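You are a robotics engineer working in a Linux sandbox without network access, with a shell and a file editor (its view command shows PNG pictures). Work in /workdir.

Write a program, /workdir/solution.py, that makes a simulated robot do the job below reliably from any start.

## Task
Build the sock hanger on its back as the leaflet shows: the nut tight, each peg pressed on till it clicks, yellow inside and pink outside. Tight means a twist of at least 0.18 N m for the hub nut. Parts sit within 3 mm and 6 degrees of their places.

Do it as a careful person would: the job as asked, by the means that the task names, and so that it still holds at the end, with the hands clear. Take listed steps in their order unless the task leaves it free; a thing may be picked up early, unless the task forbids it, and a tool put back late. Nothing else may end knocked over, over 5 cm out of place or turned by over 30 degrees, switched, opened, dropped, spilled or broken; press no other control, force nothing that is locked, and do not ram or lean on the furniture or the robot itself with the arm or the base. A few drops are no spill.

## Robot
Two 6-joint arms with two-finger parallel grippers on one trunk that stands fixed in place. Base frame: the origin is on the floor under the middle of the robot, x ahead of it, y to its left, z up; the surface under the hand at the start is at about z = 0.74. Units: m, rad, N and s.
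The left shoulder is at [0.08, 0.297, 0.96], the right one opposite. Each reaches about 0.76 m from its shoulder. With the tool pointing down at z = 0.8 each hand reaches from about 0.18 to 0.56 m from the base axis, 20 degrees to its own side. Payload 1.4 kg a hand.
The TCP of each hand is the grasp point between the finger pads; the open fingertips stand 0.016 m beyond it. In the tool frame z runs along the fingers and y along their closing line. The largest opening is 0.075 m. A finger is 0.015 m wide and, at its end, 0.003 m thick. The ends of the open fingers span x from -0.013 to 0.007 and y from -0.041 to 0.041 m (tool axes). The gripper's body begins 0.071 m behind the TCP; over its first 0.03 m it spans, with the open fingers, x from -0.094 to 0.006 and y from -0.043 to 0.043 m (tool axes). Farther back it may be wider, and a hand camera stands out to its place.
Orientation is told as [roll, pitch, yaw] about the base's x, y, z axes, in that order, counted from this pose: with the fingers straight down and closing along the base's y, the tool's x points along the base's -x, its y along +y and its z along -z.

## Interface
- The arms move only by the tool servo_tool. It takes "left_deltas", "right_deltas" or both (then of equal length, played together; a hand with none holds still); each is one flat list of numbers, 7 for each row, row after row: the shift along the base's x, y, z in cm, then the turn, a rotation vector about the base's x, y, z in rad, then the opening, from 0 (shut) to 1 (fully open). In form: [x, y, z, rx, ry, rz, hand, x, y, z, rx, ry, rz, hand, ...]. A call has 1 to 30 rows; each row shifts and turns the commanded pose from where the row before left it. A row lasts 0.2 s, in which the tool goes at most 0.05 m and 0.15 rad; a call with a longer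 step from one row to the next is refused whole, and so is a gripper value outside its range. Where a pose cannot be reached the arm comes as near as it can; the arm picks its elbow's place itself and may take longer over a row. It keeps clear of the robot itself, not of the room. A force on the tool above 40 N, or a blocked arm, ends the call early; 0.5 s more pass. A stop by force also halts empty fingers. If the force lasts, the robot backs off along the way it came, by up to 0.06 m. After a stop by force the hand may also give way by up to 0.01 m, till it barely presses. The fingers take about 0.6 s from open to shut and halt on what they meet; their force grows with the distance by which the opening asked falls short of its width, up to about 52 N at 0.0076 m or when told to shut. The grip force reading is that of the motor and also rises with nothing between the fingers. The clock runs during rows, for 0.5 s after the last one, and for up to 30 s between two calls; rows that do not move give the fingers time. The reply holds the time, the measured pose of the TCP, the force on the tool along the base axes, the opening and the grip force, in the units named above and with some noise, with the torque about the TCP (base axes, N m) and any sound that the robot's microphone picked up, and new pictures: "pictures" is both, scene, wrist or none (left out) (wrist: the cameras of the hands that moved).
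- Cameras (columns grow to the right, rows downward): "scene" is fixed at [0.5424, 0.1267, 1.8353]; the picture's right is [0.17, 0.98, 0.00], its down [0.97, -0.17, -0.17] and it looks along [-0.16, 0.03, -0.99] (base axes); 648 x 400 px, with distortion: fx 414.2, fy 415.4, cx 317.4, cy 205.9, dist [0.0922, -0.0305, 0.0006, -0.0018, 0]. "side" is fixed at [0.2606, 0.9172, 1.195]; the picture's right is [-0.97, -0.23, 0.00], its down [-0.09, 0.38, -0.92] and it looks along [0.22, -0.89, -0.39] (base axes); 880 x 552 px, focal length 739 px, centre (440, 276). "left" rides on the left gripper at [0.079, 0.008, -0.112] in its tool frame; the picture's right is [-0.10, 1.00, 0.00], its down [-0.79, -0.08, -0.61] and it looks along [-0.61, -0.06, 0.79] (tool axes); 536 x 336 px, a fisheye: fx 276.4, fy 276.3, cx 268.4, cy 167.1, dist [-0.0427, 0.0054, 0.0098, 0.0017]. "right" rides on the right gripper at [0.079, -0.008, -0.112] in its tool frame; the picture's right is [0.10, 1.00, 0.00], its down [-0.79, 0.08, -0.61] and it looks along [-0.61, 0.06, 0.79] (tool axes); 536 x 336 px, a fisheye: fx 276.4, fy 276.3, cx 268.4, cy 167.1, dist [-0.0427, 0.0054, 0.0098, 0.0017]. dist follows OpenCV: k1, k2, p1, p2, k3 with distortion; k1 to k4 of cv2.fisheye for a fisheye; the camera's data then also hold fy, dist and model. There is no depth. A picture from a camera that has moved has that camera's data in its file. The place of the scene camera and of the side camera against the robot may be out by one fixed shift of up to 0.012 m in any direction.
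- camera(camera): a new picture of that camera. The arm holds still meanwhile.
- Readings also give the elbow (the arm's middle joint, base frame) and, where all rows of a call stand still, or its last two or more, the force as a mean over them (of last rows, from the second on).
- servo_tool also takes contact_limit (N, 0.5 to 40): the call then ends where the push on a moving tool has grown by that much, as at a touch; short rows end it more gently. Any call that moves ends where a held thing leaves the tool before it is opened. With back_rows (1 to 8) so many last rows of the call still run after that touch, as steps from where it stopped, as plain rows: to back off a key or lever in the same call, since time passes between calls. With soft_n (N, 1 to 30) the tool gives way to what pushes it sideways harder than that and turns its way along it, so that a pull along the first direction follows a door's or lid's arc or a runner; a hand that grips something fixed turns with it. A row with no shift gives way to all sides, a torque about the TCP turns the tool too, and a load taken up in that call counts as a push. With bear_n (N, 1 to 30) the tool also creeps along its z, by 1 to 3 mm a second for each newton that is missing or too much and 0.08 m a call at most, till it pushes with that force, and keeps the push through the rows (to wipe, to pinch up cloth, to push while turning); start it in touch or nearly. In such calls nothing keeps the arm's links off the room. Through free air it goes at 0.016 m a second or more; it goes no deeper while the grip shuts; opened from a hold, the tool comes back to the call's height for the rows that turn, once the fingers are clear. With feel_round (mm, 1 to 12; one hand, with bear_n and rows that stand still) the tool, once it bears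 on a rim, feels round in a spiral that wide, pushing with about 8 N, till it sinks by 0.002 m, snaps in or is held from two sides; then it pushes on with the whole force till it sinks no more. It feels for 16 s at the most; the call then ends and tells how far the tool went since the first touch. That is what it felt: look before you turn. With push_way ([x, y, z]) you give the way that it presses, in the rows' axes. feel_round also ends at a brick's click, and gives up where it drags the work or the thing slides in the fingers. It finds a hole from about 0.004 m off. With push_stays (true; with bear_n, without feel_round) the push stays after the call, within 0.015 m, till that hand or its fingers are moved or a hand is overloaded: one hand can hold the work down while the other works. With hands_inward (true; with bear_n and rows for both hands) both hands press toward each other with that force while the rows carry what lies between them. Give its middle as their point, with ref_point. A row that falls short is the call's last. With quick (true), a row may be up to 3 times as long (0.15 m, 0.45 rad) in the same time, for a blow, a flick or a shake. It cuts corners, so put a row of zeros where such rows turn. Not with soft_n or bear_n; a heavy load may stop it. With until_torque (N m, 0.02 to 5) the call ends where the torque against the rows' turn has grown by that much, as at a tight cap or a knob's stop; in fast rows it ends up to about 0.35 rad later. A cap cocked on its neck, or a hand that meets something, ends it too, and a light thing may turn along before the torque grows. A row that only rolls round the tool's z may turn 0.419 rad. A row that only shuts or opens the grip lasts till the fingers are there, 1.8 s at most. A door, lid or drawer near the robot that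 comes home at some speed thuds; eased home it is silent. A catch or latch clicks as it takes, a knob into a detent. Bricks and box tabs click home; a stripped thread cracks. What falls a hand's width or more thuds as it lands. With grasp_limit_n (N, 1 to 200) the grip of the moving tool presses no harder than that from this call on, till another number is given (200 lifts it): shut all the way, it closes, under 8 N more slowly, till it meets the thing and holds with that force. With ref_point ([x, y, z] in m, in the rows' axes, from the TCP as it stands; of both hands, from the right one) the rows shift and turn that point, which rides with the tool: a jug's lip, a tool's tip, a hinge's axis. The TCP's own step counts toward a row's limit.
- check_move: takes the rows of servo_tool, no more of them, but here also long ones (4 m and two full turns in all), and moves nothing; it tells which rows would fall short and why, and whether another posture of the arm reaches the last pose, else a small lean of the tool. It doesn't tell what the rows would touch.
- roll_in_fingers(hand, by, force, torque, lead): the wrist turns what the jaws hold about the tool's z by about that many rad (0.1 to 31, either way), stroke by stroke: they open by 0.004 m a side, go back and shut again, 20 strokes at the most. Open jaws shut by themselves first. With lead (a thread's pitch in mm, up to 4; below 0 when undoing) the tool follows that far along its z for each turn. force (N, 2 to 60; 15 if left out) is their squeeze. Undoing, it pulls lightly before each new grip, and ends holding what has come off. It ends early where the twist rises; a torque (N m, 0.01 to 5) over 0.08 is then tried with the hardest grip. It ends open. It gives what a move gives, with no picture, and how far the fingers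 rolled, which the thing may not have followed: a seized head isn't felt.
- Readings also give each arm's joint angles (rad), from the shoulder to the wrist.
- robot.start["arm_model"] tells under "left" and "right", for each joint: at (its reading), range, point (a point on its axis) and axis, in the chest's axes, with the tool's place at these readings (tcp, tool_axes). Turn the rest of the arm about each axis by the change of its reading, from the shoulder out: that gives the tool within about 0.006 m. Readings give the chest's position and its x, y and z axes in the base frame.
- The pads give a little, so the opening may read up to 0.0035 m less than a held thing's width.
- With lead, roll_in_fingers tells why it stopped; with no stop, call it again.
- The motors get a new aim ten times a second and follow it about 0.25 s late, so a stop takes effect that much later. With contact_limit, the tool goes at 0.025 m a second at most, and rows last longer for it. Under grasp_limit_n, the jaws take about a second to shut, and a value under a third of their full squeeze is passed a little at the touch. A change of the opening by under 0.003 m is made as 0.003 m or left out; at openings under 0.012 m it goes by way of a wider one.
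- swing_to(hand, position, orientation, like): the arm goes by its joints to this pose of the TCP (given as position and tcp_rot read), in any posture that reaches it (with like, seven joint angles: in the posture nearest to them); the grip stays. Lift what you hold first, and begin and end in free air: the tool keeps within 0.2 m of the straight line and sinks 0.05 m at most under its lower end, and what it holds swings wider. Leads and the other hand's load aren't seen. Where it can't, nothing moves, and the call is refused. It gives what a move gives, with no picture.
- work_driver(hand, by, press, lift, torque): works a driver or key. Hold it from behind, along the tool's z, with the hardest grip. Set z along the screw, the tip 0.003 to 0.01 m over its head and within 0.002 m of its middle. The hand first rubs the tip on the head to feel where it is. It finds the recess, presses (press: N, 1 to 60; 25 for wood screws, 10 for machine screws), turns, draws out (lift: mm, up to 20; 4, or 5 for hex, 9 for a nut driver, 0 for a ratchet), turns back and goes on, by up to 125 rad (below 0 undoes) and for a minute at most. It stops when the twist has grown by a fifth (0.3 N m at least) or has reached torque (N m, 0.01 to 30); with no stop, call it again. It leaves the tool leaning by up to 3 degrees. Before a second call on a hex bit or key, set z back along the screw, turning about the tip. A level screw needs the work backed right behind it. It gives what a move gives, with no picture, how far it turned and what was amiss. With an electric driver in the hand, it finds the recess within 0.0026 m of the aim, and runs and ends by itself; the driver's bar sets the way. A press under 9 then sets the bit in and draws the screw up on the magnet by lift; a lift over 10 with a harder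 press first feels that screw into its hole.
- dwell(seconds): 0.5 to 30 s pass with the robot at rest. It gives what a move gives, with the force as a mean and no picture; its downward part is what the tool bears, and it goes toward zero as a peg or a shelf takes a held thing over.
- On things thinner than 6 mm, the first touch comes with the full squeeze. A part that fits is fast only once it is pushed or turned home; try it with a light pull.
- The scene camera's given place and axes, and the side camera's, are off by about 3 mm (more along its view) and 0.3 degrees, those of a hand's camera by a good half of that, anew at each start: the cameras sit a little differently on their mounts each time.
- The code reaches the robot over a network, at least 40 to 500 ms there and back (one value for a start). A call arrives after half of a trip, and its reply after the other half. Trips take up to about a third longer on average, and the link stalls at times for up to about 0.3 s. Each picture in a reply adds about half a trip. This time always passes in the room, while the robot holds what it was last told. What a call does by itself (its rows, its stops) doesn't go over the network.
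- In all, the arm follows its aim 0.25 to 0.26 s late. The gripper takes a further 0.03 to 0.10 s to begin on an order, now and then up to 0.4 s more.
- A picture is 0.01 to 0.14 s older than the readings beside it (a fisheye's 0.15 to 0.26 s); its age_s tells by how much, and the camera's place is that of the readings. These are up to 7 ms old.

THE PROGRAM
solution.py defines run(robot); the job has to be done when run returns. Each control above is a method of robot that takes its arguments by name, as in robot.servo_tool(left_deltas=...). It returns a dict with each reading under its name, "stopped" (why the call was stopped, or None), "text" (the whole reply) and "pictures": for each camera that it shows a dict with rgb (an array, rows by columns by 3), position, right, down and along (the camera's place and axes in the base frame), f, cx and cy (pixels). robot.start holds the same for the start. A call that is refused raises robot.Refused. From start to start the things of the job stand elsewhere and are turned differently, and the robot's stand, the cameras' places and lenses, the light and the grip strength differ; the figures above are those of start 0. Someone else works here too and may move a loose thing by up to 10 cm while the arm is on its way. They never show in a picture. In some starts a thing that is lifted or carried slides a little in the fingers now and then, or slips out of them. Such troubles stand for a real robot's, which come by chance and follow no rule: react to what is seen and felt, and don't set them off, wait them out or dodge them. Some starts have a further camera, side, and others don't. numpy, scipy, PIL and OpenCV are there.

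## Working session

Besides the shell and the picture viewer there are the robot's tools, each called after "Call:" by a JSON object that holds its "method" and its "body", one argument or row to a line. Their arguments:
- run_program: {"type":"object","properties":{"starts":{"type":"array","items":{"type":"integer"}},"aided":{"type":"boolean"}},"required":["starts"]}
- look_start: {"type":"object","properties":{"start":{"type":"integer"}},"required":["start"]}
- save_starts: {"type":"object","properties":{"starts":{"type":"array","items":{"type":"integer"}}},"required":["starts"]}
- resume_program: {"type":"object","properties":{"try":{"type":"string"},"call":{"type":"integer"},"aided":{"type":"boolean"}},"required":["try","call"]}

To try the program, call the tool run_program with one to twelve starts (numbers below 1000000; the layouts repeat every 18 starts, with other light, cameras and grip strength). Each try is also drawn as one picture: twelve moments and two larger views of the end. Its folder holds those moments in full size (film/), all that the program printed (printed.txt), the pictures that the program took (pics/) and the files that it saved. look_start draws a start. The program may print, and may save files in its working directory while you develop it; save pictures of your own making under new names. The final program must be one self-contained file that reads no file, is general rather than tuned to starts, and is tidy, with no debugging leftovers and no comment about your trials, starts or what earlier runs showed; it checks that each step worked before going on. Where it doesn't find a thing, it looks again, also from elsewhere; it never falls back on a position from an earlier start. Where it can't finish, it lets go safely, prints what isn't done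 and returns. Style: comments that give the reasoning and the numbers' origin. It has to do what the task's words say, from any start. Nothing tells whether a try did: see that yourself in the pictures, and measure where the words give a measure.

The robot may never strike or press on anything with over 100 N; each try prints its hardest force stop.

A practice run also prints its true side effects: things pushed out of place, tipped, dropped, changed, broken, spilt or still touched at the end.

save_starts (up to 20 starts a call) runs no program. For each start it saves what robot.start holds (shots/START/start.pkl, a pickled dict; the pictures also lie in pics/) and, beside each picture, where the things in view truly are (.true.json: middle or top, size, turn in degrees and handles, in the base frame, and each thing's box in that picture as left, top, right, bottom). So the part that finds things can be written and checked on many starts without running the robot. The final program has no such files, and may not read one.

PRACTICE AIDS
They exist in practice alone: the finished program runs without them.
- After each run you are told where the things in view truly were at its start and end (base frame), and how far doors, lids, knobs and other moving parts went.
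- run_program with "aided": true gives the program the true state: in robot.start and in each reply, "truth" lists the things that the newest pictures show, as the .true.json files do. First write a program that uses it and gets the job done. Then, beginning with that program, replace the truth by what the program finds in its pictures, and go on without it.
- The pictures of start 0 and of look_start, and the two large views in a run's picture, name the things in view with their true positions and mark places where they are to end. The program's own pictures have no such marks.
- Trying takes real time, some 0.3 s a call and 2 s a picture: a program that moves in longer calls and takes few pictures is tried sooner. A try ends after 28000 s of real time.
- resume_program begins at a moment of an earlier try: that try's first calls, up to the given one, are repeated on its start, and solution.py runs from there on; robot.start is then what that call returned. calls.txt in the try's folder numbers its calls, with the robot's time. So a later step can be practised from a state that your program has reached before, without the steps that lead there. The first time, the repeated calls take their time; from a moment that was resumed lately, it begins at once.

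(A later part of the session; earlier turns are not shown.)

View /workdir/v/a.png

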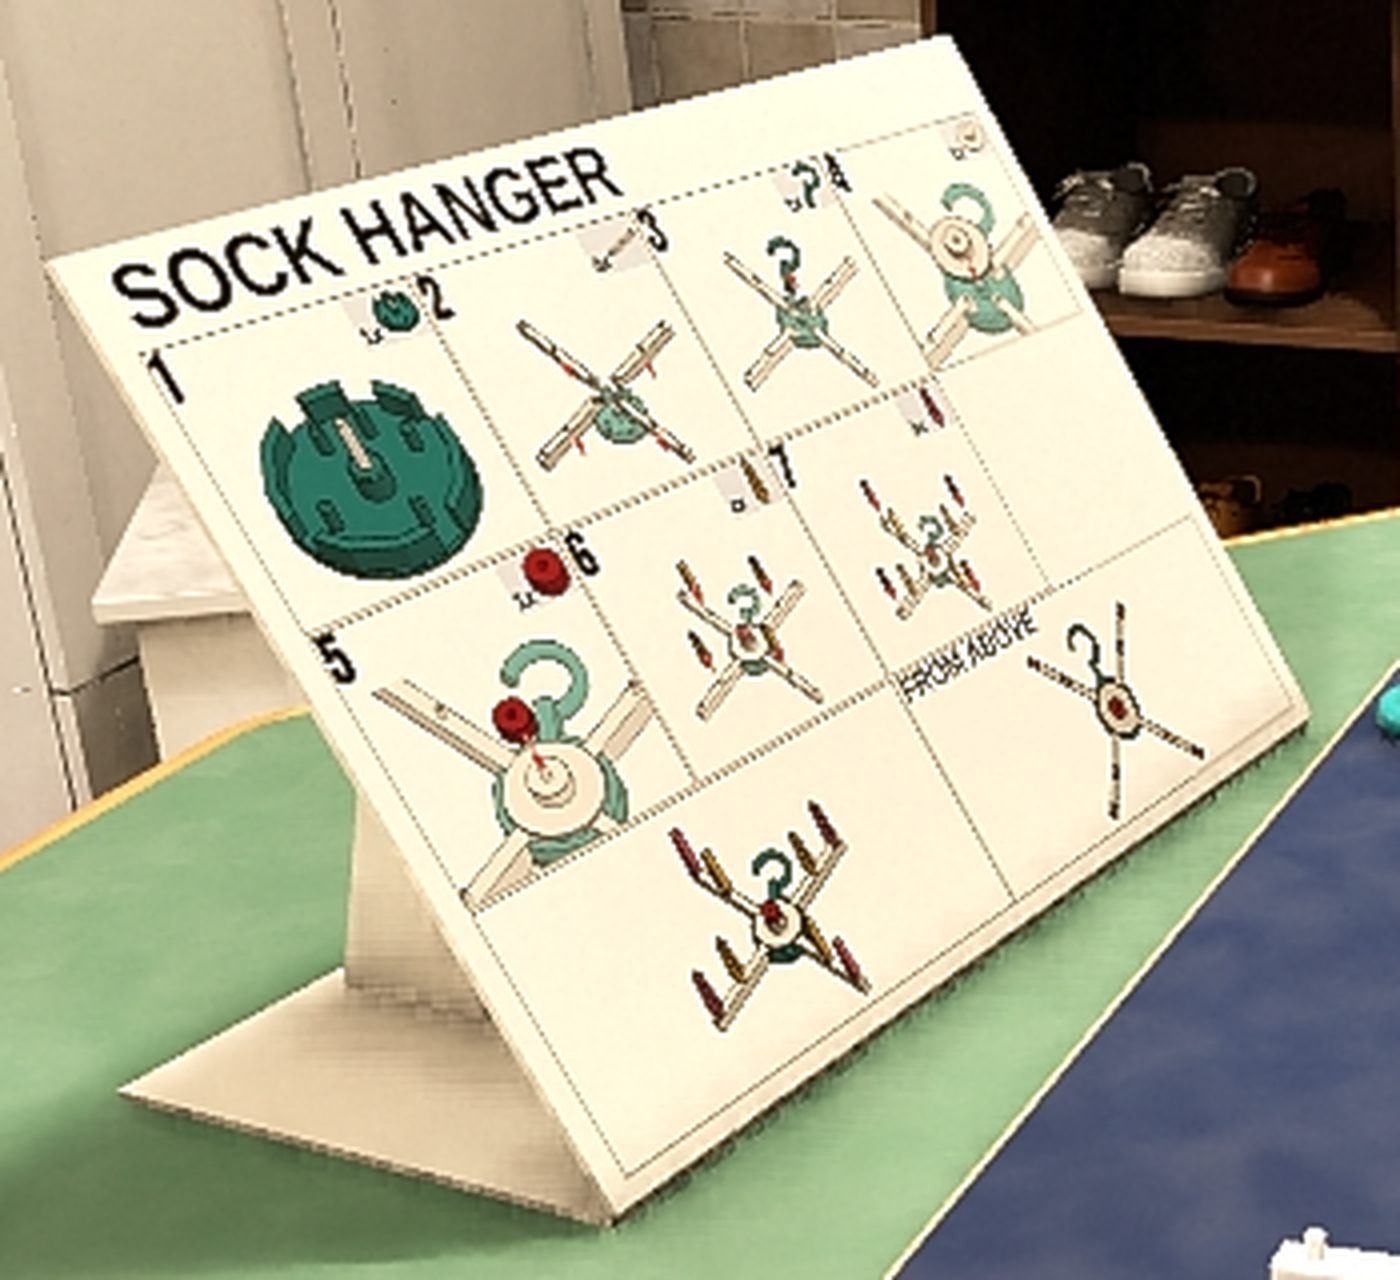

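View /workdir/v/b.png

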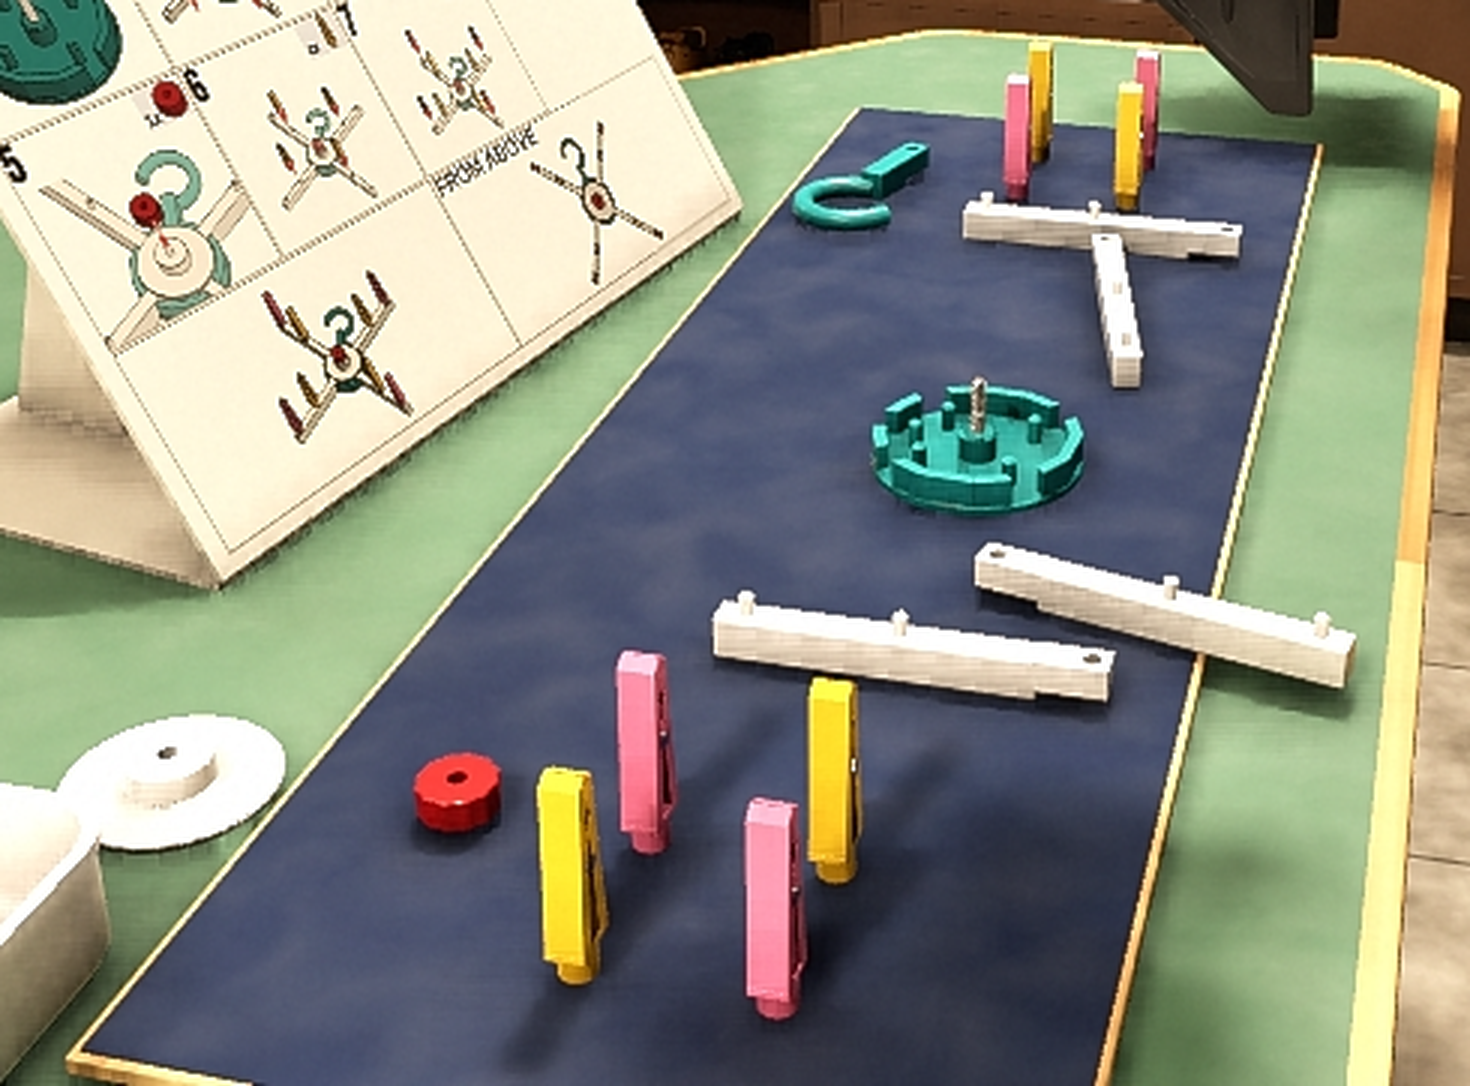

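View /workdir/v/scenes0.png

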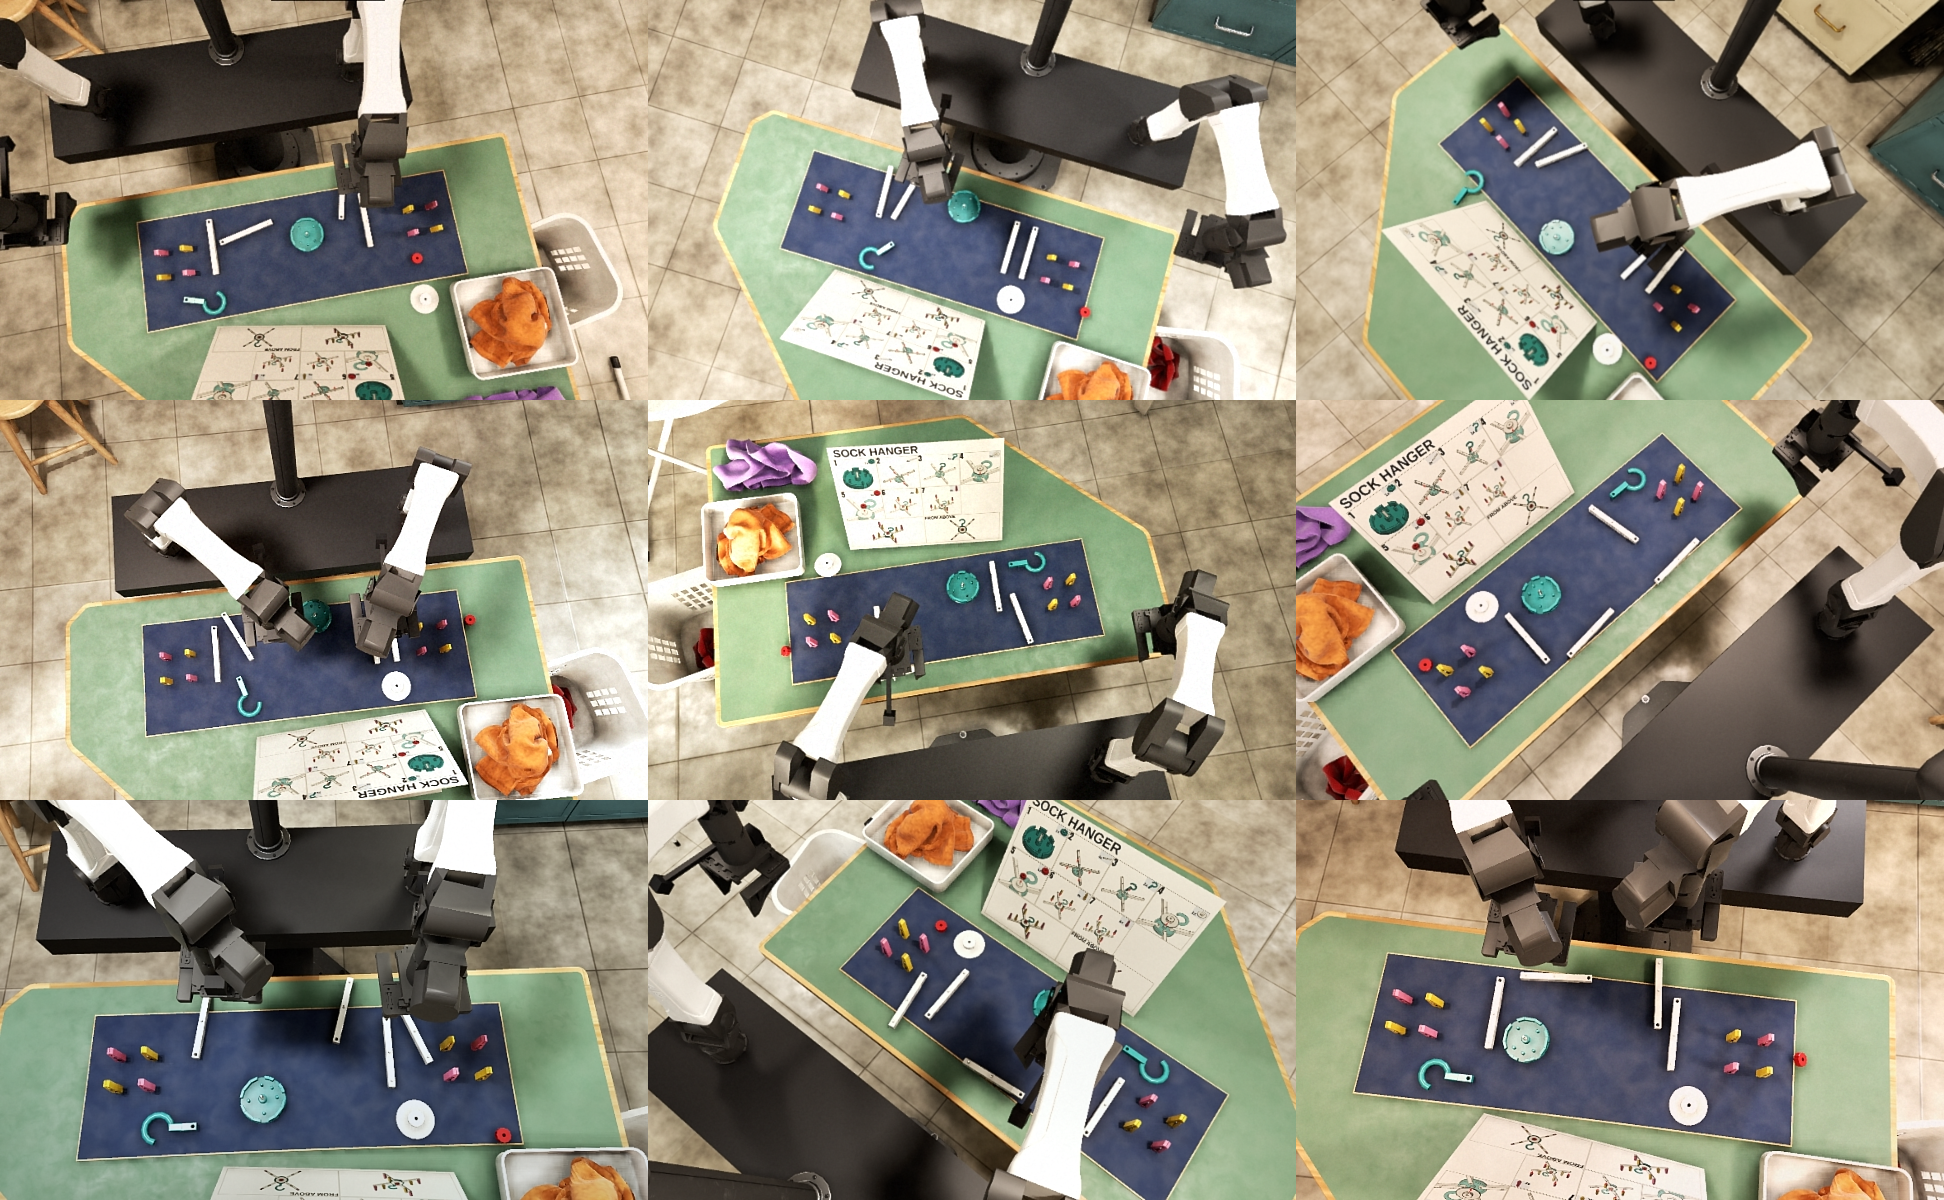

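View /workdir/v/scenes1.png

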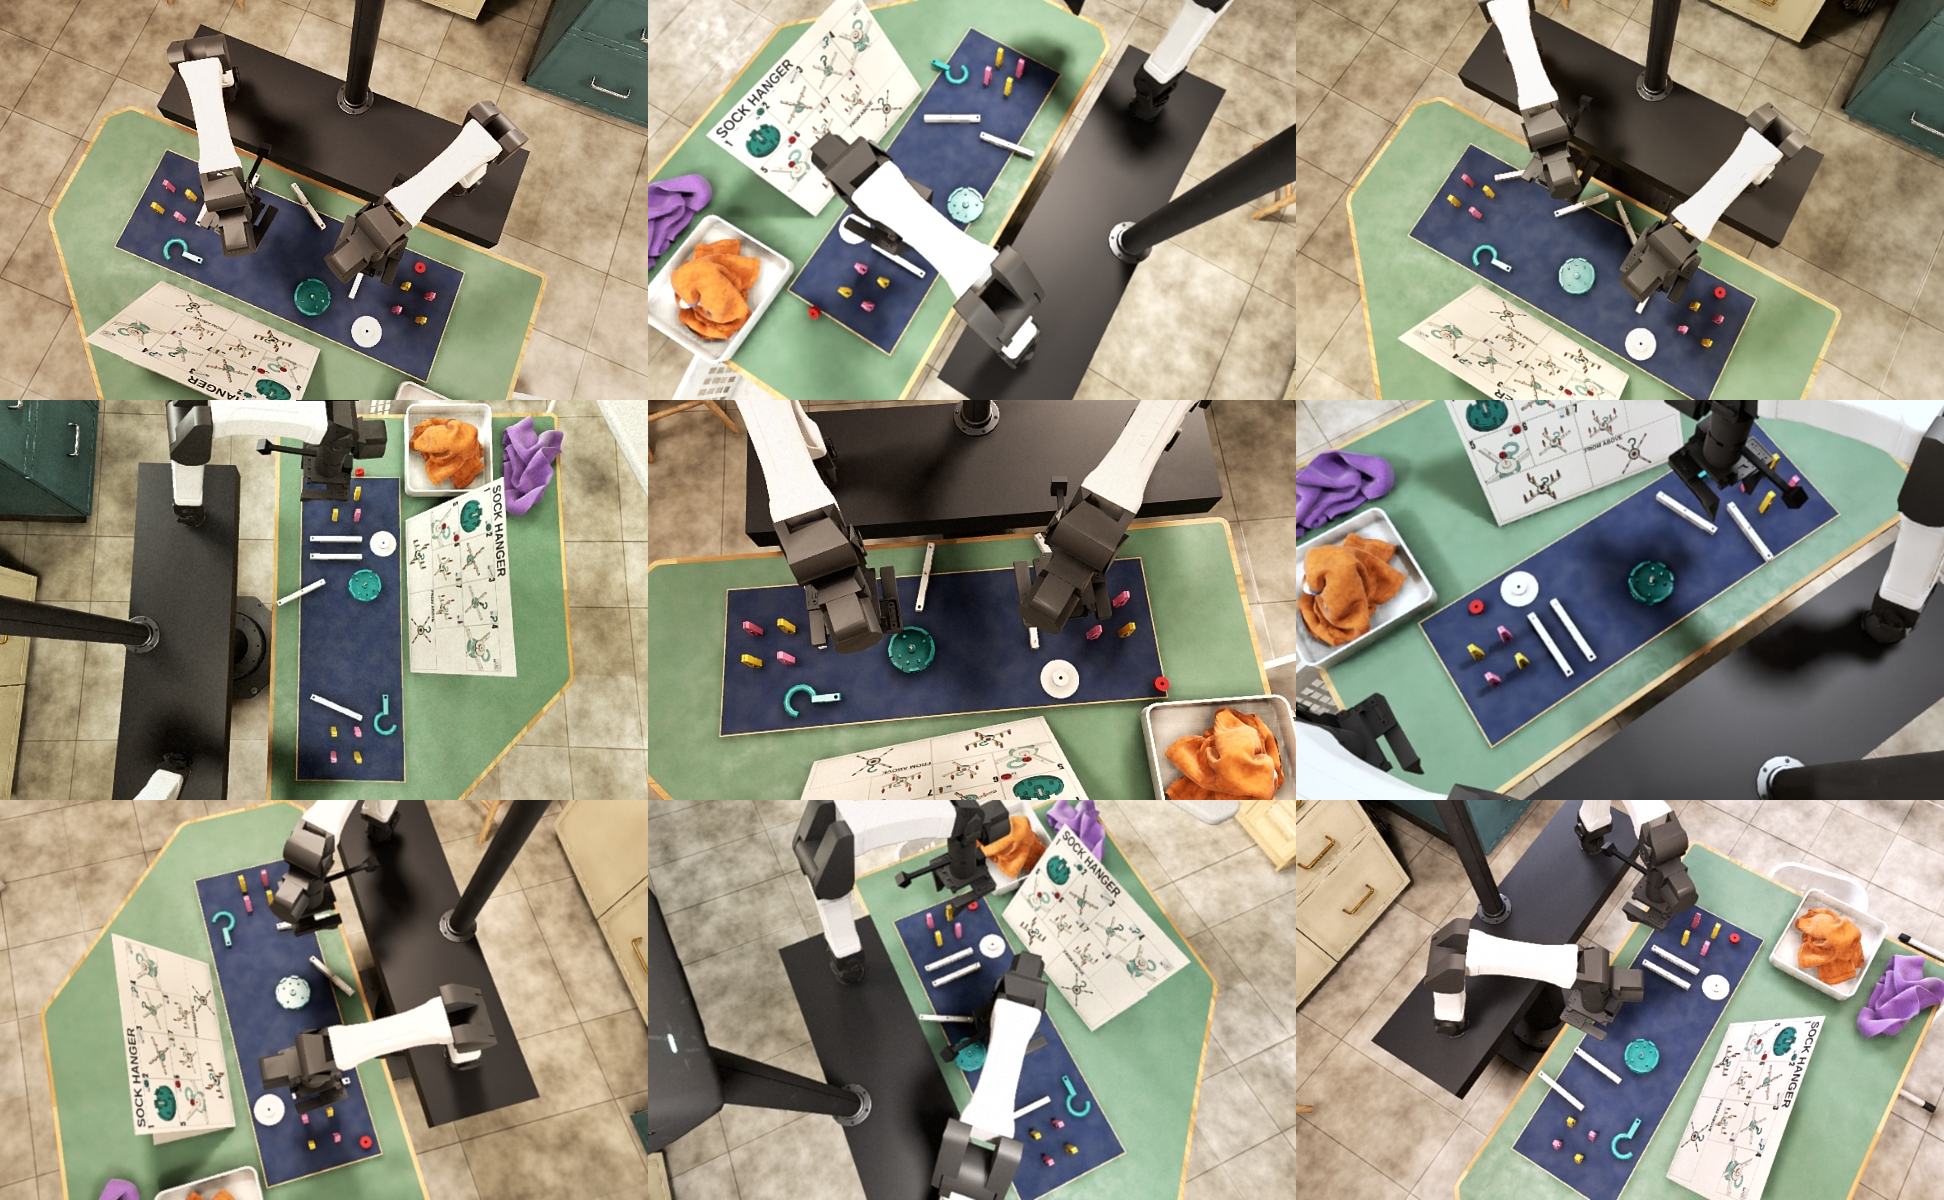

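```bash
cd /workdir; python3 -c "
import json,glob,pickle
for i in range(18):
    T={}
    for f in glob.glob(f'shots/{i}/pics/*.true.json'):
        d=json.load(open(f))
        for t in d['things']:
            T[(t['name'],tuple(t['centre']))]=t
    s=pickle.load(open(f'shots/{i}/start.pkl','rb'))
    print('---',i,list(s['pictures']),s['left_position'],s['right_position'], s['pictures']['scene']['position'], s['pictures']['scene']['f'], s['pictures']['scene']['rgb'].shape, s['pictures']['left']['f'], s['pictures']['left']['rgb'].shape)
    for k,t in sorted(T.items()):
        if 'peg' in k[0]: continue
        print('  ',t['name'],t['centre'],t['size'],t['yaw'],t['tilt'],t['foot_top_z'], {a:b for a,b in t.items() if a not in ('name','centre','size','yaw','tilt','foot_top_z','box')})
    print('  ',[(t['name'][0],t['centre'][:2],t['yaw']) for k,t in sorted(T.items()) if 'peg' in k[0]])
"
```

```text
--- 0 ['scene', 'right', 'left', 'side'] [0.3036, 0.2547, 0.9875] [0.3029, -0.3845, 0.964] [0.5424 0.1267 1.8353] 414.2 (400, 648, 3) 276.4 (336, 536, 3)
   clamp disc [0.647, 0.386, 0.746] [0.072, 0.072, 0.013] -11.0 0 [0.74, 0.753] {}
   hanger arm [0.343, 0.228, 0.759] [0.142, 0.013, 0.024] 167.0 0 [0.747, 0.771] {}
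   hanger arm [0.402, -0.036, 0.759] [0.142, 0.013, 0.024] 103.0 0 [0.747, 0.771] {}
   hanger arm [0.424, -0.125, 0.759] [0.142, 0.013, 0.024] 0.0 0 [0.747, 0.771] {}
   hanger arm [0.424, 0.275, 0.759] [0.142, 0.013, 0.024] 0.0 0 [0.747, 0.771] {}
   hanger hook [0.556, -0.16, 0.755] [0.102, 0.059, 0.016] 73.0 0 [0.747, 0.763] {}
   hanger hub [0.435, 0.118, 0.766] [0.088, 0.086, 0.039] -95.0 0 [0.747, 0.786] {}
   hub nut [0.544, 0.386, 0.754] [0.026, 0.026, 0.014] -84.0 0 [0.747, 0.761] {}
   [('p', [0.42, -0.245], -90.0), ('p', [0.42, 0.445], -90.0), ('p', [0.48, -0.185], -90.0), ('p', [0.48, 0.385], -90.0), ('y', [0.42, -0.185], -90.0), ('y', [0.42, 0.385], -90.0), ('y', [0.48, -0.245], -90.0), ('y', [0.48, 0.445], -90.0)]
--- 1 ['scene', 'right', 'left', 'side'] [0.2739, 0.4416, 1.009] [0.2906, -0.1633, 0.9948] [ 0.5054 -0.0266  2.1907] 536.8 (400, 648, 3) 276.4 (336, 536, 3)
   clamp disc [0.555, 0.115, 0.753] [0.072, 0.072, 0.013] -90.0 0 [0.747, 0.76] {}
   hanger arm [0.374, -0.231, 0.759] [0.142, 0.013, 0.024] -13.0 0 [0.747, 0.771] {}
   hanger arm [0.379, -0.289, 0.759] [0.142, 0.013, 0.024] -176.0 0 [0.747, 0.771] {}
   hanger arm [0.424, 0.075, 0.759] [0.142, 0.013, 0.024] 0.0 0 [0.747, 0.771] {}
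   hanger arm [0.424, 0.125, 0.759] [0.142, 0.013, 0.024] 0.0 0 [0.747, 0.771] {}
   hanger hook [0.543, -0.258, 0.755] [0.102, 0.059, 0.016] -40.0 0 [0.747, 0.763] {}
   hanger hub [0.356, -0.074, 0.766] [0.088, 0.086, 0.039] -155.0 0 [0.747, 0.786] {}
   hub nut [0.528, 0.308, 0.754] [0.026, 0.026, 0.014] -123.0 0 [0.747, 0.761] {}
   [('p', [0.42, -0.445], -90.0), ('p', [0.42, 0.245], -90.0), ('p', [0.48, -0.385], -90.0), ('p', [0.48, 0.185], -90.0), ('y', [0.42, -0.385], -90.0), ('y', [0.42, 0.185], -90.0), ('y', [0.48, -0.445], -90.0), ('y', [0.48, 0.245], -90.0)]
--- 2 ['scene', 'right', 'left', 'side'] [0.305, 0.1367, 1.0143] [0.2777, -0.4364, 0.9622] [0.4564 0.1545 1.8094] 412.2 (400, 648, 3) 276.4 (336, 536, 3)
   clamp disc [0.588, 0.273, 0.75] [0.072, 0.072, 0.013] 152.0 6 [0.739, 0.762] {}
   hanger arm [0.341, -0.163, 0.759] [0.142, 0.013, 0.024] -22.0 0 [0.747, 0.771] {}
   hanger arm [0.354, 0.235, 0.759] [0.142, 0.013, 0.024] 6.0 0 [0.747, 0.771] {}
   hanger arm [0.374, -0.225, 0.759] [0.142, 0.013, 0.024] 0.0 0 [0.747, 0.771] {}
   hanger arm [0.374, 0.175, 0.759] [0.142, 0.013, 0.024] 0.0 0 [0.747, 0.771] {}
   hanger hook [0.576, -0.265, 0.752] [0.102, 0.059, 0.016] -171.0 8 [0.736, 0.768] {}
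   hanger hub [0.495, -0.012, 0.766] [0.088, 0.086, 0.039] 165.0 0 [0.747, 0.786] {}
   hub nut [0.533, 0.365, 0.754] [0.026, 0.026, 0.014] 95.0 0 [0.747, 0.761] {}
   [('p', [0.37, -0.345], -90.0), ('p', [0.37, 0.345], -90.0), ('p', [0.43, -0.285], -90.0), ('p', [0.43, 0.285], -90.0), ('y', [0.37, -0.285], -90.0), ('y', [0.37, 0.285], -90.0), ('y', [0.43, -0.345], -90.0), ('y', [0.43, 0.345], -90.0)]
--- 3 ['scene', 'right', 'left', 'side'] [0.2941, 0.1594, 1.0232] [0.2677, -0.057, 0.9645] [0.5385 0.0079 2.1167] 536.8 (400, 648, 3) 276.4 (336, 536, 3)
   clamp disc [0.455, 0.215, 0.753] [0.072, 0.072, 0.013] -90.0 0 [0.747, 0.76] {}
   hanger arm [0.286, -0.169, 0.759] [0.142, 0.013, 0.024] 26.0 0 [0.747, 0.771] {}
   hanger arm [0.324, -0.225, 0.759] [0.142, 0.013, 0.024] 0.0 0 [0.747, 0.771] {}
   hanger arm [0.324, 0.175, 0.759] [0.142, 0.013, 0.024] 0.0 0 [0.747, 0.771] {}
   hanger arm [0.324, 0.225, 0.759] [0.142, 0.013, 0.024] 0.0 0 [0.747, 0.771] {}
   hanger hook [0.438, -0.159, 0.755] [0.102, 0.059, 0.016] 17.0 0 [0.747, 0.763] {}
   hanger hub [0.256, 0.032, 0.766] [0.088, 0.086, 0.039] 57.0 0 [0.747, 0.786] {}
   hub nut [0.31, 0.427, 0.747] [0.026, 0.026, 0.014] -176.0 0 [0.74, 0.754] {}
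   [('p', [0.32, -0.345], -90.0), ('p', [0.32, 0.345], -90.0), ('p', [0.38, -0.285], -90.0), ('p', [0.38, 0.285], -90.0), ('y', [0.32, -0.285], -90.0), ('y', [0.32, 0.285], -90.0), ('y', [0.38, -0.345], -90.0), ('y', [0.38, 0.345], -90.0)]
--- 4 ['scene', 'right', 'left', 'side'] [0.3102, 0.1233, 0.9909] [0.2715, -0.4489, 0.9625] [0.1151 0.0042 2.1499] 536.8 (400, 648, 3) 276.4 (336, 536, 3)
   clamp disc [0.687, 0.292, 0.75] [0.072, 0.072, 0.013] 166.0 6 [0.739, 0.761] {}
   hanger arm [0.356, 0.156, 0.746] [0.142, 0.013, 0.024] -84.0 90 [0.74, 0.753] {}
   hanger arm [0.453, -0.2, 0.759] [0.142, 0.013, 0.024] 10.0 0 [0.747, 0.771] {}
   hanger arm [0.474, 0.175, 0.759] [0.142, 0.013, 0.024] 0.0 0 [0.747, 0.771] {}
   hanger arm [0.551, -0.147, 0.759] [0.142, 0.013, 0.024] -1.0 0 [0.747, 0.771] {}
   hanger hook [0.605, -0.245, 0.755] [0.102, 0.059, 0.016] -90.0 0 [0.747, 0.763] {}
   hanger hub [0.564, -0.06, 0.766] [0.088, 0.086, 0.039] -118.0 0 [0.747, 0.786] {}
   hub nut [0.464, 0.417, 0.751] [0.026, 0.026, 0.014] 29.0 36 [0.734, 0.767] {}
   [('p', [0.47, -0.345], -90.0), ('p', [0.47, 0.345], -90.0), ('p', [0.53, -0.285], -90.0), ('p', [0.53, 0.285], -90.0), ('y', [0.47, -0.285], -90.0), ('y', [0.47, 0.285], -90.0), ('y', [0.53, -0.345], -90.0), ('y', [0.53, 0.345], -90.0)]
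--- 5 ['scene', 'right', 'left', 'side'] [0.2385, 0.4914, 0.964] [0.2825, -0.4353, 0.9639] [0.1893 0.1914 1.8279] 490.8 (400, 648, 3) 276.4 (336, 536, 3)
   clamp disc [0.6, 0.204, 0.753] [0.072, 0.072, 0.013] 5.0 0 [0.747, 0.76] {}
   hanger arm [0.382, -0.197, 0.759] [0.142, 0.013, 0.024] -86.0 0 [0.747, 0.771] {}
   hanger arm [0.389, 0.063, 0.759] [0.142, 0.013, 0.024] -85.0 0 [0.747, 0.771] {}
   hanger arm [0.474, 0.175, 0.759] [0.142, 0.013, 0.024] 0.0 0 [0.747, 0.771] {}
   hanger arm [0.549, -0.15, 0.759] [0.142, 0.013, 0.024] 10.0 0 [0.747, 0.771] {}
   hanger hook [0.605, -0.245, 0.755] [0.102, 0.059, 0.016] -90.0 0 [0.747, 0.763] {}
   hanger hub [0.531, 0.088, 0.766] [0.088, 0.086, 0.039] -89.0 0 [0.747, 0.786] {}
   hub nut [0.574, 0.372, 0.754] [0.026, 0.026, 0.014] 72.0 0 [0.747, 0.761] {}
   [('p', [0.47, -0.345], -90.0), ('p', [0.47, 0.345], -90.0), ('p', [0.53, -0.285], -90.0), ('p', [0.53, 0.285], -90.0), ('y', [0.47, -0.285], -90.0), ('y', [0.47, 0.285], -90.0), ('y', [0.53, -0.345], -90.0), ('y', [0.53, 0.345], -90.0)]
--- 6 ['scene', 'right', 'left', 'side'] [0.3126, 0.2398, 0.9929] [0.2678, -0.0559, 0.9645] [0.6352 0.0842 1.7638] 520.4 (400, 648, 3) 276.4 (336, 536, 3)
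   clamp disc [0.505, 0.265, 0.753] [0.072, 0.072, 0.013] -90.0 0 [0.747, 0.76] {}
   hanger arm [0.286, 0.14, 0.759] [0.142, 0.013, 0.024] 165.0 0 [0.747, 0.771] {}
   hanger arm [0.305, -0.144, 0.759] [0.142, 0.013, 0.024] 172.0 0 [0.747, 0.771] {}
   hanger arm [0.334, 0.277, 0.759] [0.142, 0.013, 0.024] 21.0 0 [0.747, 0.771] {}
   hanger arm [0.374, 0.225, 0.759] [0.142, 0.013, 0.024] 0.0 0 [0.747, 0.771] {}
   hanger hook [0.505, -0.195, 0.755] [0.102, 0.059, 0.016] -90.0 0 [0.747, 0.763] {}
   hanger hub [0.459, -0.022, 0.766] [0.088, 0.086, 0.039] 50.0 0 [0.747, 0.786] {}
   hub nut [0.539, 0.421, 0.754] [0.026, 0.026, 0.014] 176.0 0 [0.747, 0.761] {}
   [('p', [0.37, -0.295], -90.0), ('p', [0.37, 0.395], -90.0), ('p', [0.43, -0.235], -90.0), ('p', [0.43, 0.335], -90.0), ('y', [0.37, -0.235], -90.0), ('y', [0.37, 0.335], -90.0), ('y', [0.43, -0.295], -90.0), ('y', [0.43, 0.395], -90.0)]
--- 7 ['scene', 'right', 'left', 'side'] [0.2714, 0.4436, 0.963] [0.3318, -0.2135, 0.9974] [ 0.1011 -0.2212  1.7818] 501.6 (400, 648, 3) 276.4 (336, 536, 3)
   clamp disc [0.555, 0.115, 0.753] [0.072, 0.072, 0.013] -90.0 0 [0.747, 0.76] {}
   hanger arm [0.335, -0.117, 0.759] [0.142, 0.013, 0.024] 96.0 0 [0.747, 0.771] {}
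   hanger arm [0.361, 0.134, 0.759] [0.142, 0.013, 0.024] -171.0 0 [0.747, 0.771] {}
   hanger arm [0.424, -0.325, 0.759] [0.142, 0.013, 0.024] 0.0 0 [0.747, 0.771] {}
   hanger arm [0.424, 0.075, 0.759] [0.142, 0.013, 0.024] 0.0 0 [0.747, 0.771] {}
   hanger hook [0.555, -0.345, 0.755] [0.102, 0.059, 0.016] -90.0 0 [0.747, 0.763] {}
   hanger hub [0.541, -0.127, 0.766] [0.088, 0.086, 0.039] 98.0 0 [0.747, 0.786] {}
   hub nut [0.549, 0.193, 0.754] [0.026, 0.026, 0.014] 135.0 0 [0.747, 0.761] {}
   [('p', [0.42, -0.445], -90.0), ('p', [0.42, 0.245], -90.0), ('p', [0.48, -0.385], -90.0), ('p', [0.48, 0.185], -90.0), ('y', [0.42, -0.385], -90.0), ('y', [0.42, 0.185], -90.0), ('y', [0.48, -0.445], -90.0), ('y', [0.48, 0.245], -90.0)]
--- 8 ['scene', 'right', 'left', 'side'] [0.2614, 0.0787, 1.0208] [0.3088, -0.1288, 0.9647] [0.623  0.0265 1.7659] 526.1 (400, 648, 3) 276.4 (336, 536, 3)
   clamp disc [0.555, 0.165, 0.753] [0.072, 0.072, 0.013] -90.0 0 [0.747, 0.76] {}
   hanger arm [0.339, -0.117, 0.759] [0.142, 0.013, 0.024] -86.0 0 [0.747, 0.771] {}
   hanger arm [0.347, 0.087, 0.759] [0.142, 0.013, 0.024] -176.0 0 [0.747, 0.771] {}
   hanger arm [0.424, -0.225, 0.759] [0.142, 0.013, 0.024] 0.0 0 [0.747, 0.771] {}
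   hanger arm [0.424, 0.125, 0.759] [0.142, 0.013, 0.024] 0.0 0 [0.747, 0.771] {}
   hanger hook [0.555, -0.295, 0.755] [0.102, 0.059, 0.016] -90.0 0 [0.747, 0.763] {}
   hanger hub [0.469, -0.157, 0.766] [0.088, 0.086, 0.039] -92.0 0 [0.747, 0.786] {}
   hub nut [0.443, 0.367, 0.75] [0.026, 0.026, 0.014] -17.0 36 [0.735, 0.766] {}
   [('p', [0.42, -0.395], -90.0), ('p', [0.42, 0.295], -90.0), ('p', [0.48, -0.335], -90.0), ('p', [0.48, 0.235], -90.0), ('y', [0.42, -0.335], -90.0), ('y', [0.42, 0.235], -90.0), ('y', [0.48, -0.395], -90.0), ('y', [0.48, 0.295], -90.0)]
--- 9 ['scene', 'right', 'left', 'side'] [0.288, 0.1688, 0.9882] [0.3193, -0.095, 0.9649] [0.5251 0.1433 2.0793] 536.8 (400, 648, 3) 276.4 (336, 536, 3)
   clamp disc [0.452, 0.239, 0.753] [0.072, 0.072, 0.013] -178.0 0 [0.747, 0.76] {}
   hanger arm [0.225, -0.01, 0.759] [0.142, 0.013, 0.024] -123.0 9 [0.74, 0.778] {}
   hanger arm [0.271, -0.166, 0.759] [0.142, 0.013, 0.024] -5.0 0 [0.747, 0.771] {}
   hanger arm [0.307, -0.246, 0.759] [0.142, 0.013, 0.024] -178.0 0 [0.747, 0.771] {}
   hanger arm [0.324, 0.175, 0.759] [0.142, 0.013, 0.024] 0.0 0 [0.747, 0.771] {}
   hanger hook [0.455, -0.245, 0.755] [0.102, 0.059, 0.016] -90.0 0 [0.747, 0.763] {}
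   hanger hub [0.429, 0.088, 0.766] [0.088, 0.086, 0.039] 2.0 0 [0.747, 0.786] {}
   hub nut [0.261, 0.303, 0.754] [0.026, 0.026, 0.014] -2.0 0 [0.747, 0.761] {}
   [('p', [0.32, -0.345], -90.0), ('p', [0.32, 0.345], -90.0), ('p', [0.38, -0.285], -90.0), ('p', [0.38, 0.285], -90.0), ('y', [0.32, -0.285], -90.0), ('y', [0.32, 0.285], -90.0), ('y', [0.38, -0.345], -90.0), ('y', [0.38, 0.345], -90.0)]
--- 10 ['scene', 'right', 'left', 'side'] [0.324, 0.2271, 1.0097] [0.2965, -0.4008, 0.9637] [0.1528 0.3427 1.7896] 443.9 (400, 648, 3) 276.4 (336, 536, 3)
   clamp disc [0.505, 0.265, 0.753] [0.072, 0.072, 0.013] -90.0 0 [0.747, 0.76] {}
   hanger arm [0.298, -0.105, 0.759] [0.142, 0.013, 0.024] -172.0 0 [0.747, 0.771] {}
   hanger arm [0.374, 0.225, 0.759] [0.142, 0.013, 0.024] 0.0 0 [0.747, 0.771] {}
   hanger arm [0.374, 0.275, 0.759] [0.142, 0.013, 0.024] 0.0 0 [0.747, 0.771] {}
   hanger arm [0.454, -0.097, 0.759] [0.142, 0.013, 0.024] 31.0 0 [0.747, 0.771] {}
   hanger hook [0.532, -0.213, 0.755] [0.102, 0.059, 0.016] -175.0 0 [0.747, 0.763] {}
   hanger hub [0.308, 0.081, 0.766] [0.088, 0.086, 0.039] -13.0 0 [0.747, 0.786] {}
   hub nut [0.47, 0.466, 0.751] [0.026, 0.026, 0.014] -120.0 43 [0.734, 0.768] {}
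   [('p', [0.37, -0.295], -90.0), ('p', [0.37, 0.395], -90.0), ('p', [0.43, -0.235], -90.0), ('p', [0.43, 0.335], -90.0), ('y', [0.37, -0.235], -90.0), ('y', [0.37, 0.335], -90.0), ('y', [0.43, -0.295], -90.0), ('y', [0.43, 0.395], -90.0)]
--- 11 ['scene', 'right', 'left', 'side'] [0.3258, 0.2227, 0.9643] [0.2665, -0.0586, 0.9646] [0.554  0.2223 2.0725] 536.8 (400, 648, 3) 276.4 (336, 536, 3)
   clamp disc [0.505, 0.265, 0.753] [0.072, 0.072, 0.013] -90.0 0 [0.747, 0.76] {}
   hanger arm [0.274, 0.105, 0.759] [0.142, 0.013, 0.024] -128.0 8 [0.74, 0.778] {}
   hanger arm [0.282, -0.195, 0.759] [0.142, 0.013, 0.024] -50.0 0 [0.747, 0.771] {}
   hanger arm [0.282, -0.023, 0.759] [0.142, 0.013, 0.024] 140.0 0 [0.747, 0.771] {}
   hanger arm [0.374, 0.225, 0.759] [0.142, 0.013, 0.024] 0.0 0 [0.747, 0.771] {}
   hanger hook [0.508, -0.143, 0.755] [0.102, 0.059, 0.016] -88.0 0 [0.747, 0.763] {}
   hanger hub [0.441, 0.055, 0.766] [0.088, 0.086, 0.039] 122.0 0 [0.747, 0.786] {}
   hub nut [0.309, 0.374, 0.754] [0.026, 0.026, 0.014] 102.0 0 [0.747, 0.761] {}
   [('p', [0.37, -0.295], -90.0), ('p', [0.37, 0.395], -90.0), ('p', [0.43, -0.235], -90.0), ('p', [0.43, 0.335], -90.0), ('y', [0.37, -0.235], -90.0), ('y', [0.37, 0.335], -90.0), ('y', [0.43, -0.295], -90.0), ('y', [0.43, 0.395], -90.0)]
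--- 12 ['scene', 'right', 'left', 'side'] [0.3409, 0.3494, 0.9624] [0.3029, -0.3896, 0.9623] [ 0.3753 -0.0568  1.8414] 403.3 (400, 648, 3) 276.4 (336, 536, 3)
   clamp disc [0.555, 0.265, 0.753] [0.072, 0.072, 0.013] -90.0 0 [0.747, 0.76] {}
   hanger arm [0.33, 0.124, 0.759] [0.142, 0.013, 0.024] 27.0 0 [0.747, 0.771] {}
   hanger arm [0.424, 0.225, 0.759] [0.142, 0.013, 0.024] 0.0 0 [0.747, 0.771] {}
   hanger arm [0.424, 0.275, 0.759] [0.142, 0.013, 0.024] 0.0 0 [0.747, 0.771] {}
   hanger arm [0.427, -0.177, 0.759] [0.142, 0.013, 0.024] -22.0 0 [0.747, 0.771] {}
   hanger hook [0.555, -0.195, 0.755] [0.102, 0.059, 0.016] -90.0 0 [0.747, 0.763] {}
   hanger hub [0.504, 0.146, 0.766] [0.088, 0.086, 0.039] -170.0 0 [0.747, 0.786] {}
   hub nut [0.49, 0.469, 0.75] [0.026, 0.026, 0.014] 93.0 30 [0.736, 0.763] {}
   [('p', [0.42, -0.295], -90.0), ('p', [0.42, 0.395], -90.0), ('p', [0.48, -0.235], -90.0), ('p', [0.48, 0.335], -90.0), ('y', [0.42, -0.235], -90.0), ('y', [0.42, 0.335], -90.0), ('y', [0.48, -0.295], -90.0), ('y', [0.48, 0.395], -90.0)]
--- 13 ['scene', 'right', 'left', 'side'] [0.3238, 0.0843, 0.9645] [0.327, -0.2197, 0.9647] [ 0.589  -0.0788  1.7689] 536.8 (400, 648, 3) 276.4 (336, 536, 3)
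   clamp disc [0.455, 0.115, 0.753] [0.072, 0.072, 0.013] -90.0 0 [0.747, 0.76] {}
   hanger arm [0.227, 0.133, 0.759] [0.142, 0.013, 0.024] -160.0 6 [0.74, 0.779] {}
   hanger arm [0.235, -0.124, 0.759] [0.142, 0.013, 0.024] 166.0 0 [0.747, 0.771] {}
   hanger arm [0.291, -0.34, 0.759] [0.142, 0.013, 0.024] -168.0 0 [0.747, 0.771] {}
   hanger arm [0.324, 0.075, 0.759] [0.142, 0.013, 0.024] 0.0 0 [0.747, 0.771] {}
   hanger hook [0.455, -0.345, 0.755] [0.102, 0.059, 0.016] -90.0 0 [0.747, 0.763] {}
   hanger hub [0.377, -0.159, 0.766] [0.088, 0.086, 0.039] -108.0 0 [0.747, 0.786] {}
   hub nut [0.48, 0.298, 0.754] [0.026, 0.026, 0.014] 81.0 0 [0.747, 0.761] {}
   [('p', [0.32, -0.445], -90.0), ('p', [0.32, 0.245], -90.0), ('p', [0.38, -0.385], -90.0), ('p', [0.38, 0.185], -90.0), ('y', [0.32, -0.385], -90.0), ('y', [0.32, 0.185], -90.0), ('y', [0.38, -0.445], -90.0), ('y', [0.38, 0.245], -90.0)]
--- 14 ['scene', 'right', 'left', 'side'] [0.2617, 0.4628, 0.9842] [0.3508, -0.181, 0.9646] [0.0941 0.2257 1.7466] 536.8 (400, 648, 3) 276.4 (336, 536, 3)
   clamp disc [0.505, 0.165, 0.753] [0.072, 0.072, 0.013] -90.0 0 [0.747, 0.76] {}
   hanger arm [0.347, -0.279, 0.759] [0.142, 0.013, 0.024] -4.0 0 [0.747, 0.771] {}
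   hanger arm [0.374, 0.125, 0.759] [0.142, 0.013, 0.024] 0.0 0 [0.747, 0.771] {}
   hanger arm [0.374, 0.175, 0.759] [0.142, 0.013, 0.024] 0.0 0 [0.747, 0.771] {}
   hanger arm [0.452, -0.2, 0.759] [0.142, 0.013, 0.024] 19.0 0 [0.747, 0.771] {}
   hanger hook [0.505, -0.295, 0.755] [0.102, 0.059, 0.016] -90.0 0 [0.747, 0.763] {}
   hanger hub [0.369, -0.054, 0.766] [0.088, 0.086, 0.039] -176.0 0 [0.747, 0.786] {}
   hub nut [0.515, 0.252, 0.754] [0.026, 0.026, 0.014] -170.0 0 [0.747, 0.761] {}
   [('p', [0.37, -0.395], -90.0), ('p', [0.37, 0.295], -90.0), ('p', [0.43, -0.335], -90.0), ('p', [0.43, 0.235], -90.0), ('y', [0.37, -0.335], -90.0), ('y', [0.37, 0.235], -90.0), ('y', [0.43, -0.395], -90.0), ('y', [0.43, 0.295], -90.0)]
--- 15 ['scene', 'right', 'left', 'side'] [0.353, 0.2806, 0.9647] [0.2676, -0.0574, 1.0082] [0.4282 0.4522 2.0719] 536.8 (400, 648, 3) 276.4 (336, 536, 3)
   clamp disc [0.507, 0.29, 0.753] [0.072, 0.072, 0.013] 97.0 0 [0.747, 0.76] {}
   hanger arm [0.27, 0.006, 0.758] [0.142, 0.013, 0.024] 124.0 8 [0.74, 0.777] {}
   hanger arm [0.301, -0.159, 0.759] [0.142, 0.013, 0.024] 177.0 0 [0.747, 0.771] {}
   hanger arm [0.374, 0.225, 0.759] [0.142, 0.013, 0.024] 0.0 0 [0.747, 0.771] {}
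   hanger arm [0.374, 0.275, 0.759] [0.142, 0.013, 0.024] 0.0 0 [0.747, 0.771] {}
   hanger hook [0.505, -0.195, 0.755] [0.102, 0.059, 0.016] -90.0 0 [0.747, 0.763] {}
   hanger hub [0.378, 0.023, 0.766] [0.088, 0.086, 0.039] -179.0 0 [0.747, 0.786] {}
   hub nut [0.307, 0.423, 0.754] [0.026, 0.026, 0.014] -54.0 0 [0.747, 0.761] {}
   [('p', [0.37, -0.295], -90.0), ('p', [0.37, 0.395], -90.0), ('p', [0.43, -0.235], -90.0), ('p', [0.43, 0.335], -90.0), ('y', [0.37, -0.235], -90.0), ('y', [0.37, 0.335], -90.0), ('y', [0.43, -0.295], -90.0), ('y', [0.43, 0.395], -90.0)]
--- 16 ['scene', 'right', 'left', 'side'] [0.3371, 0.3227, 0.9644] [0.2733, -0.022, 0.9645] [ 0.1655 -0.1646  1.76  ] 385.5 (400, 648, 3) 276.4 (336, 536, 3)
   clamp disc [0.442, 0.262, 0.753] [0.072, 0.072, 0.013] -90.0 0 [0.747, 0.76] {}
   hanger arm [0.233, 0.119, 0.759] [0.142, 0.013, 0.024] -28.0 0 [0.747, 0.771] {}
   hanger arm [0.308, -0.177, 0.759] [0.142, 0.013, 0.024] 0.0 0 [0.747, 0.771] {}
   hanger arm [0.311, 0.223, 0.759] [0.142, 0.013, 0.024] 0.0 0 [0.747, 0.771] {}
   hanger arm [0.311, 0.273, 0.759] [0.142, 0.013, 0.024] 0.0 0 [0.747, 0.771] {}
   hanger hook [0.439, -0.198, 0.755] [0.102, 0.059, 0.016] -90.0 0 [0.747, 0.763] {}
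   hanger hub [0.248, 0.007, 0.766] [0.088, 0.086, 0.039] 154.0 0 [0.747, 0.786] {}
   hub nut [0.446, 0.399, 0.754] [0.026, 0.026, 0.014] -111.0 0 [0.747, 0.761] {}
   [('p', [0.303, -0.297], -90.0), ('p', [0.308, 0.393], -90.0), ('p', [0.364, -0.238], -90.0), ('p', [0.367, 0.332], -90.0), ('y', [0.304, -0.237], -90.0), ('y', [0.307, 0.333], -90.0), ('y', [0.363, -0.298], -90.0), ('y', [0.368, 0.392], -90.0)]
--- 17 ['scene', 'right', 'left', 'side'] [0.3042, 0.1364, 1.0092] [0.3078, -0.1296, 0.9643] [ 0.5805 -0.4149  2.059 ] 520.9 (400, 648, 3) 276.4 (336, 536, 3)
   clamp disc [0.537, 0.163, 0.753] [0.072, 0.072, 0.013] -89.0 0 [0.747, 0.76] {}
   hanger arm [0.342, -0.288, 0.759] [0.142, 0.013, 0.024] -7.0 0 [0.747, 0.771] {}
   hanger arm [0.385, -0.186, 0.759] [0.142, 0.013, 0.024] -4.0 0 [0.747, 0.771] {}
   hanger arm [0.406, 0.172, 0.759] [0.142, 0.013, 0.024] 1.0 0 [0.747, 0.771] {}
   hanger arm [0.407, 0.122, 0.759] [0.142, 0.013, 0.024] 1.0 0 [0.747, 0.771] {}
   hanger hook [0.543, -0.296, 0.755] [0.102, 0.059, 0.016] -89.0 0 [0.747, 0.763] {}
   hanger hub [0.467, -0.106, 0.766] [0.088, 0.086, 0.039] 15.0 0 [0.747, 0.786] {}
   hub nut [0.512, 0.313, 0.754] [0.026, 0.026, 0.014] -127.0 0 [0.747, 0.761] {}
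   [('p', [0.4, 0.292], -89.0), ('p', [0.41, -0.398], -89.0), ('p', [0.461, 0.232], -89.0), ('p', [0.469, -0.338], -89.0), ('y', [0.401, 0.232], -89.0), ('y', [0.409, -0.338], -89.0), ('y', [0.46, 0.292], -89.0), ('y', [0.47, -0.398], -89.0)]
```

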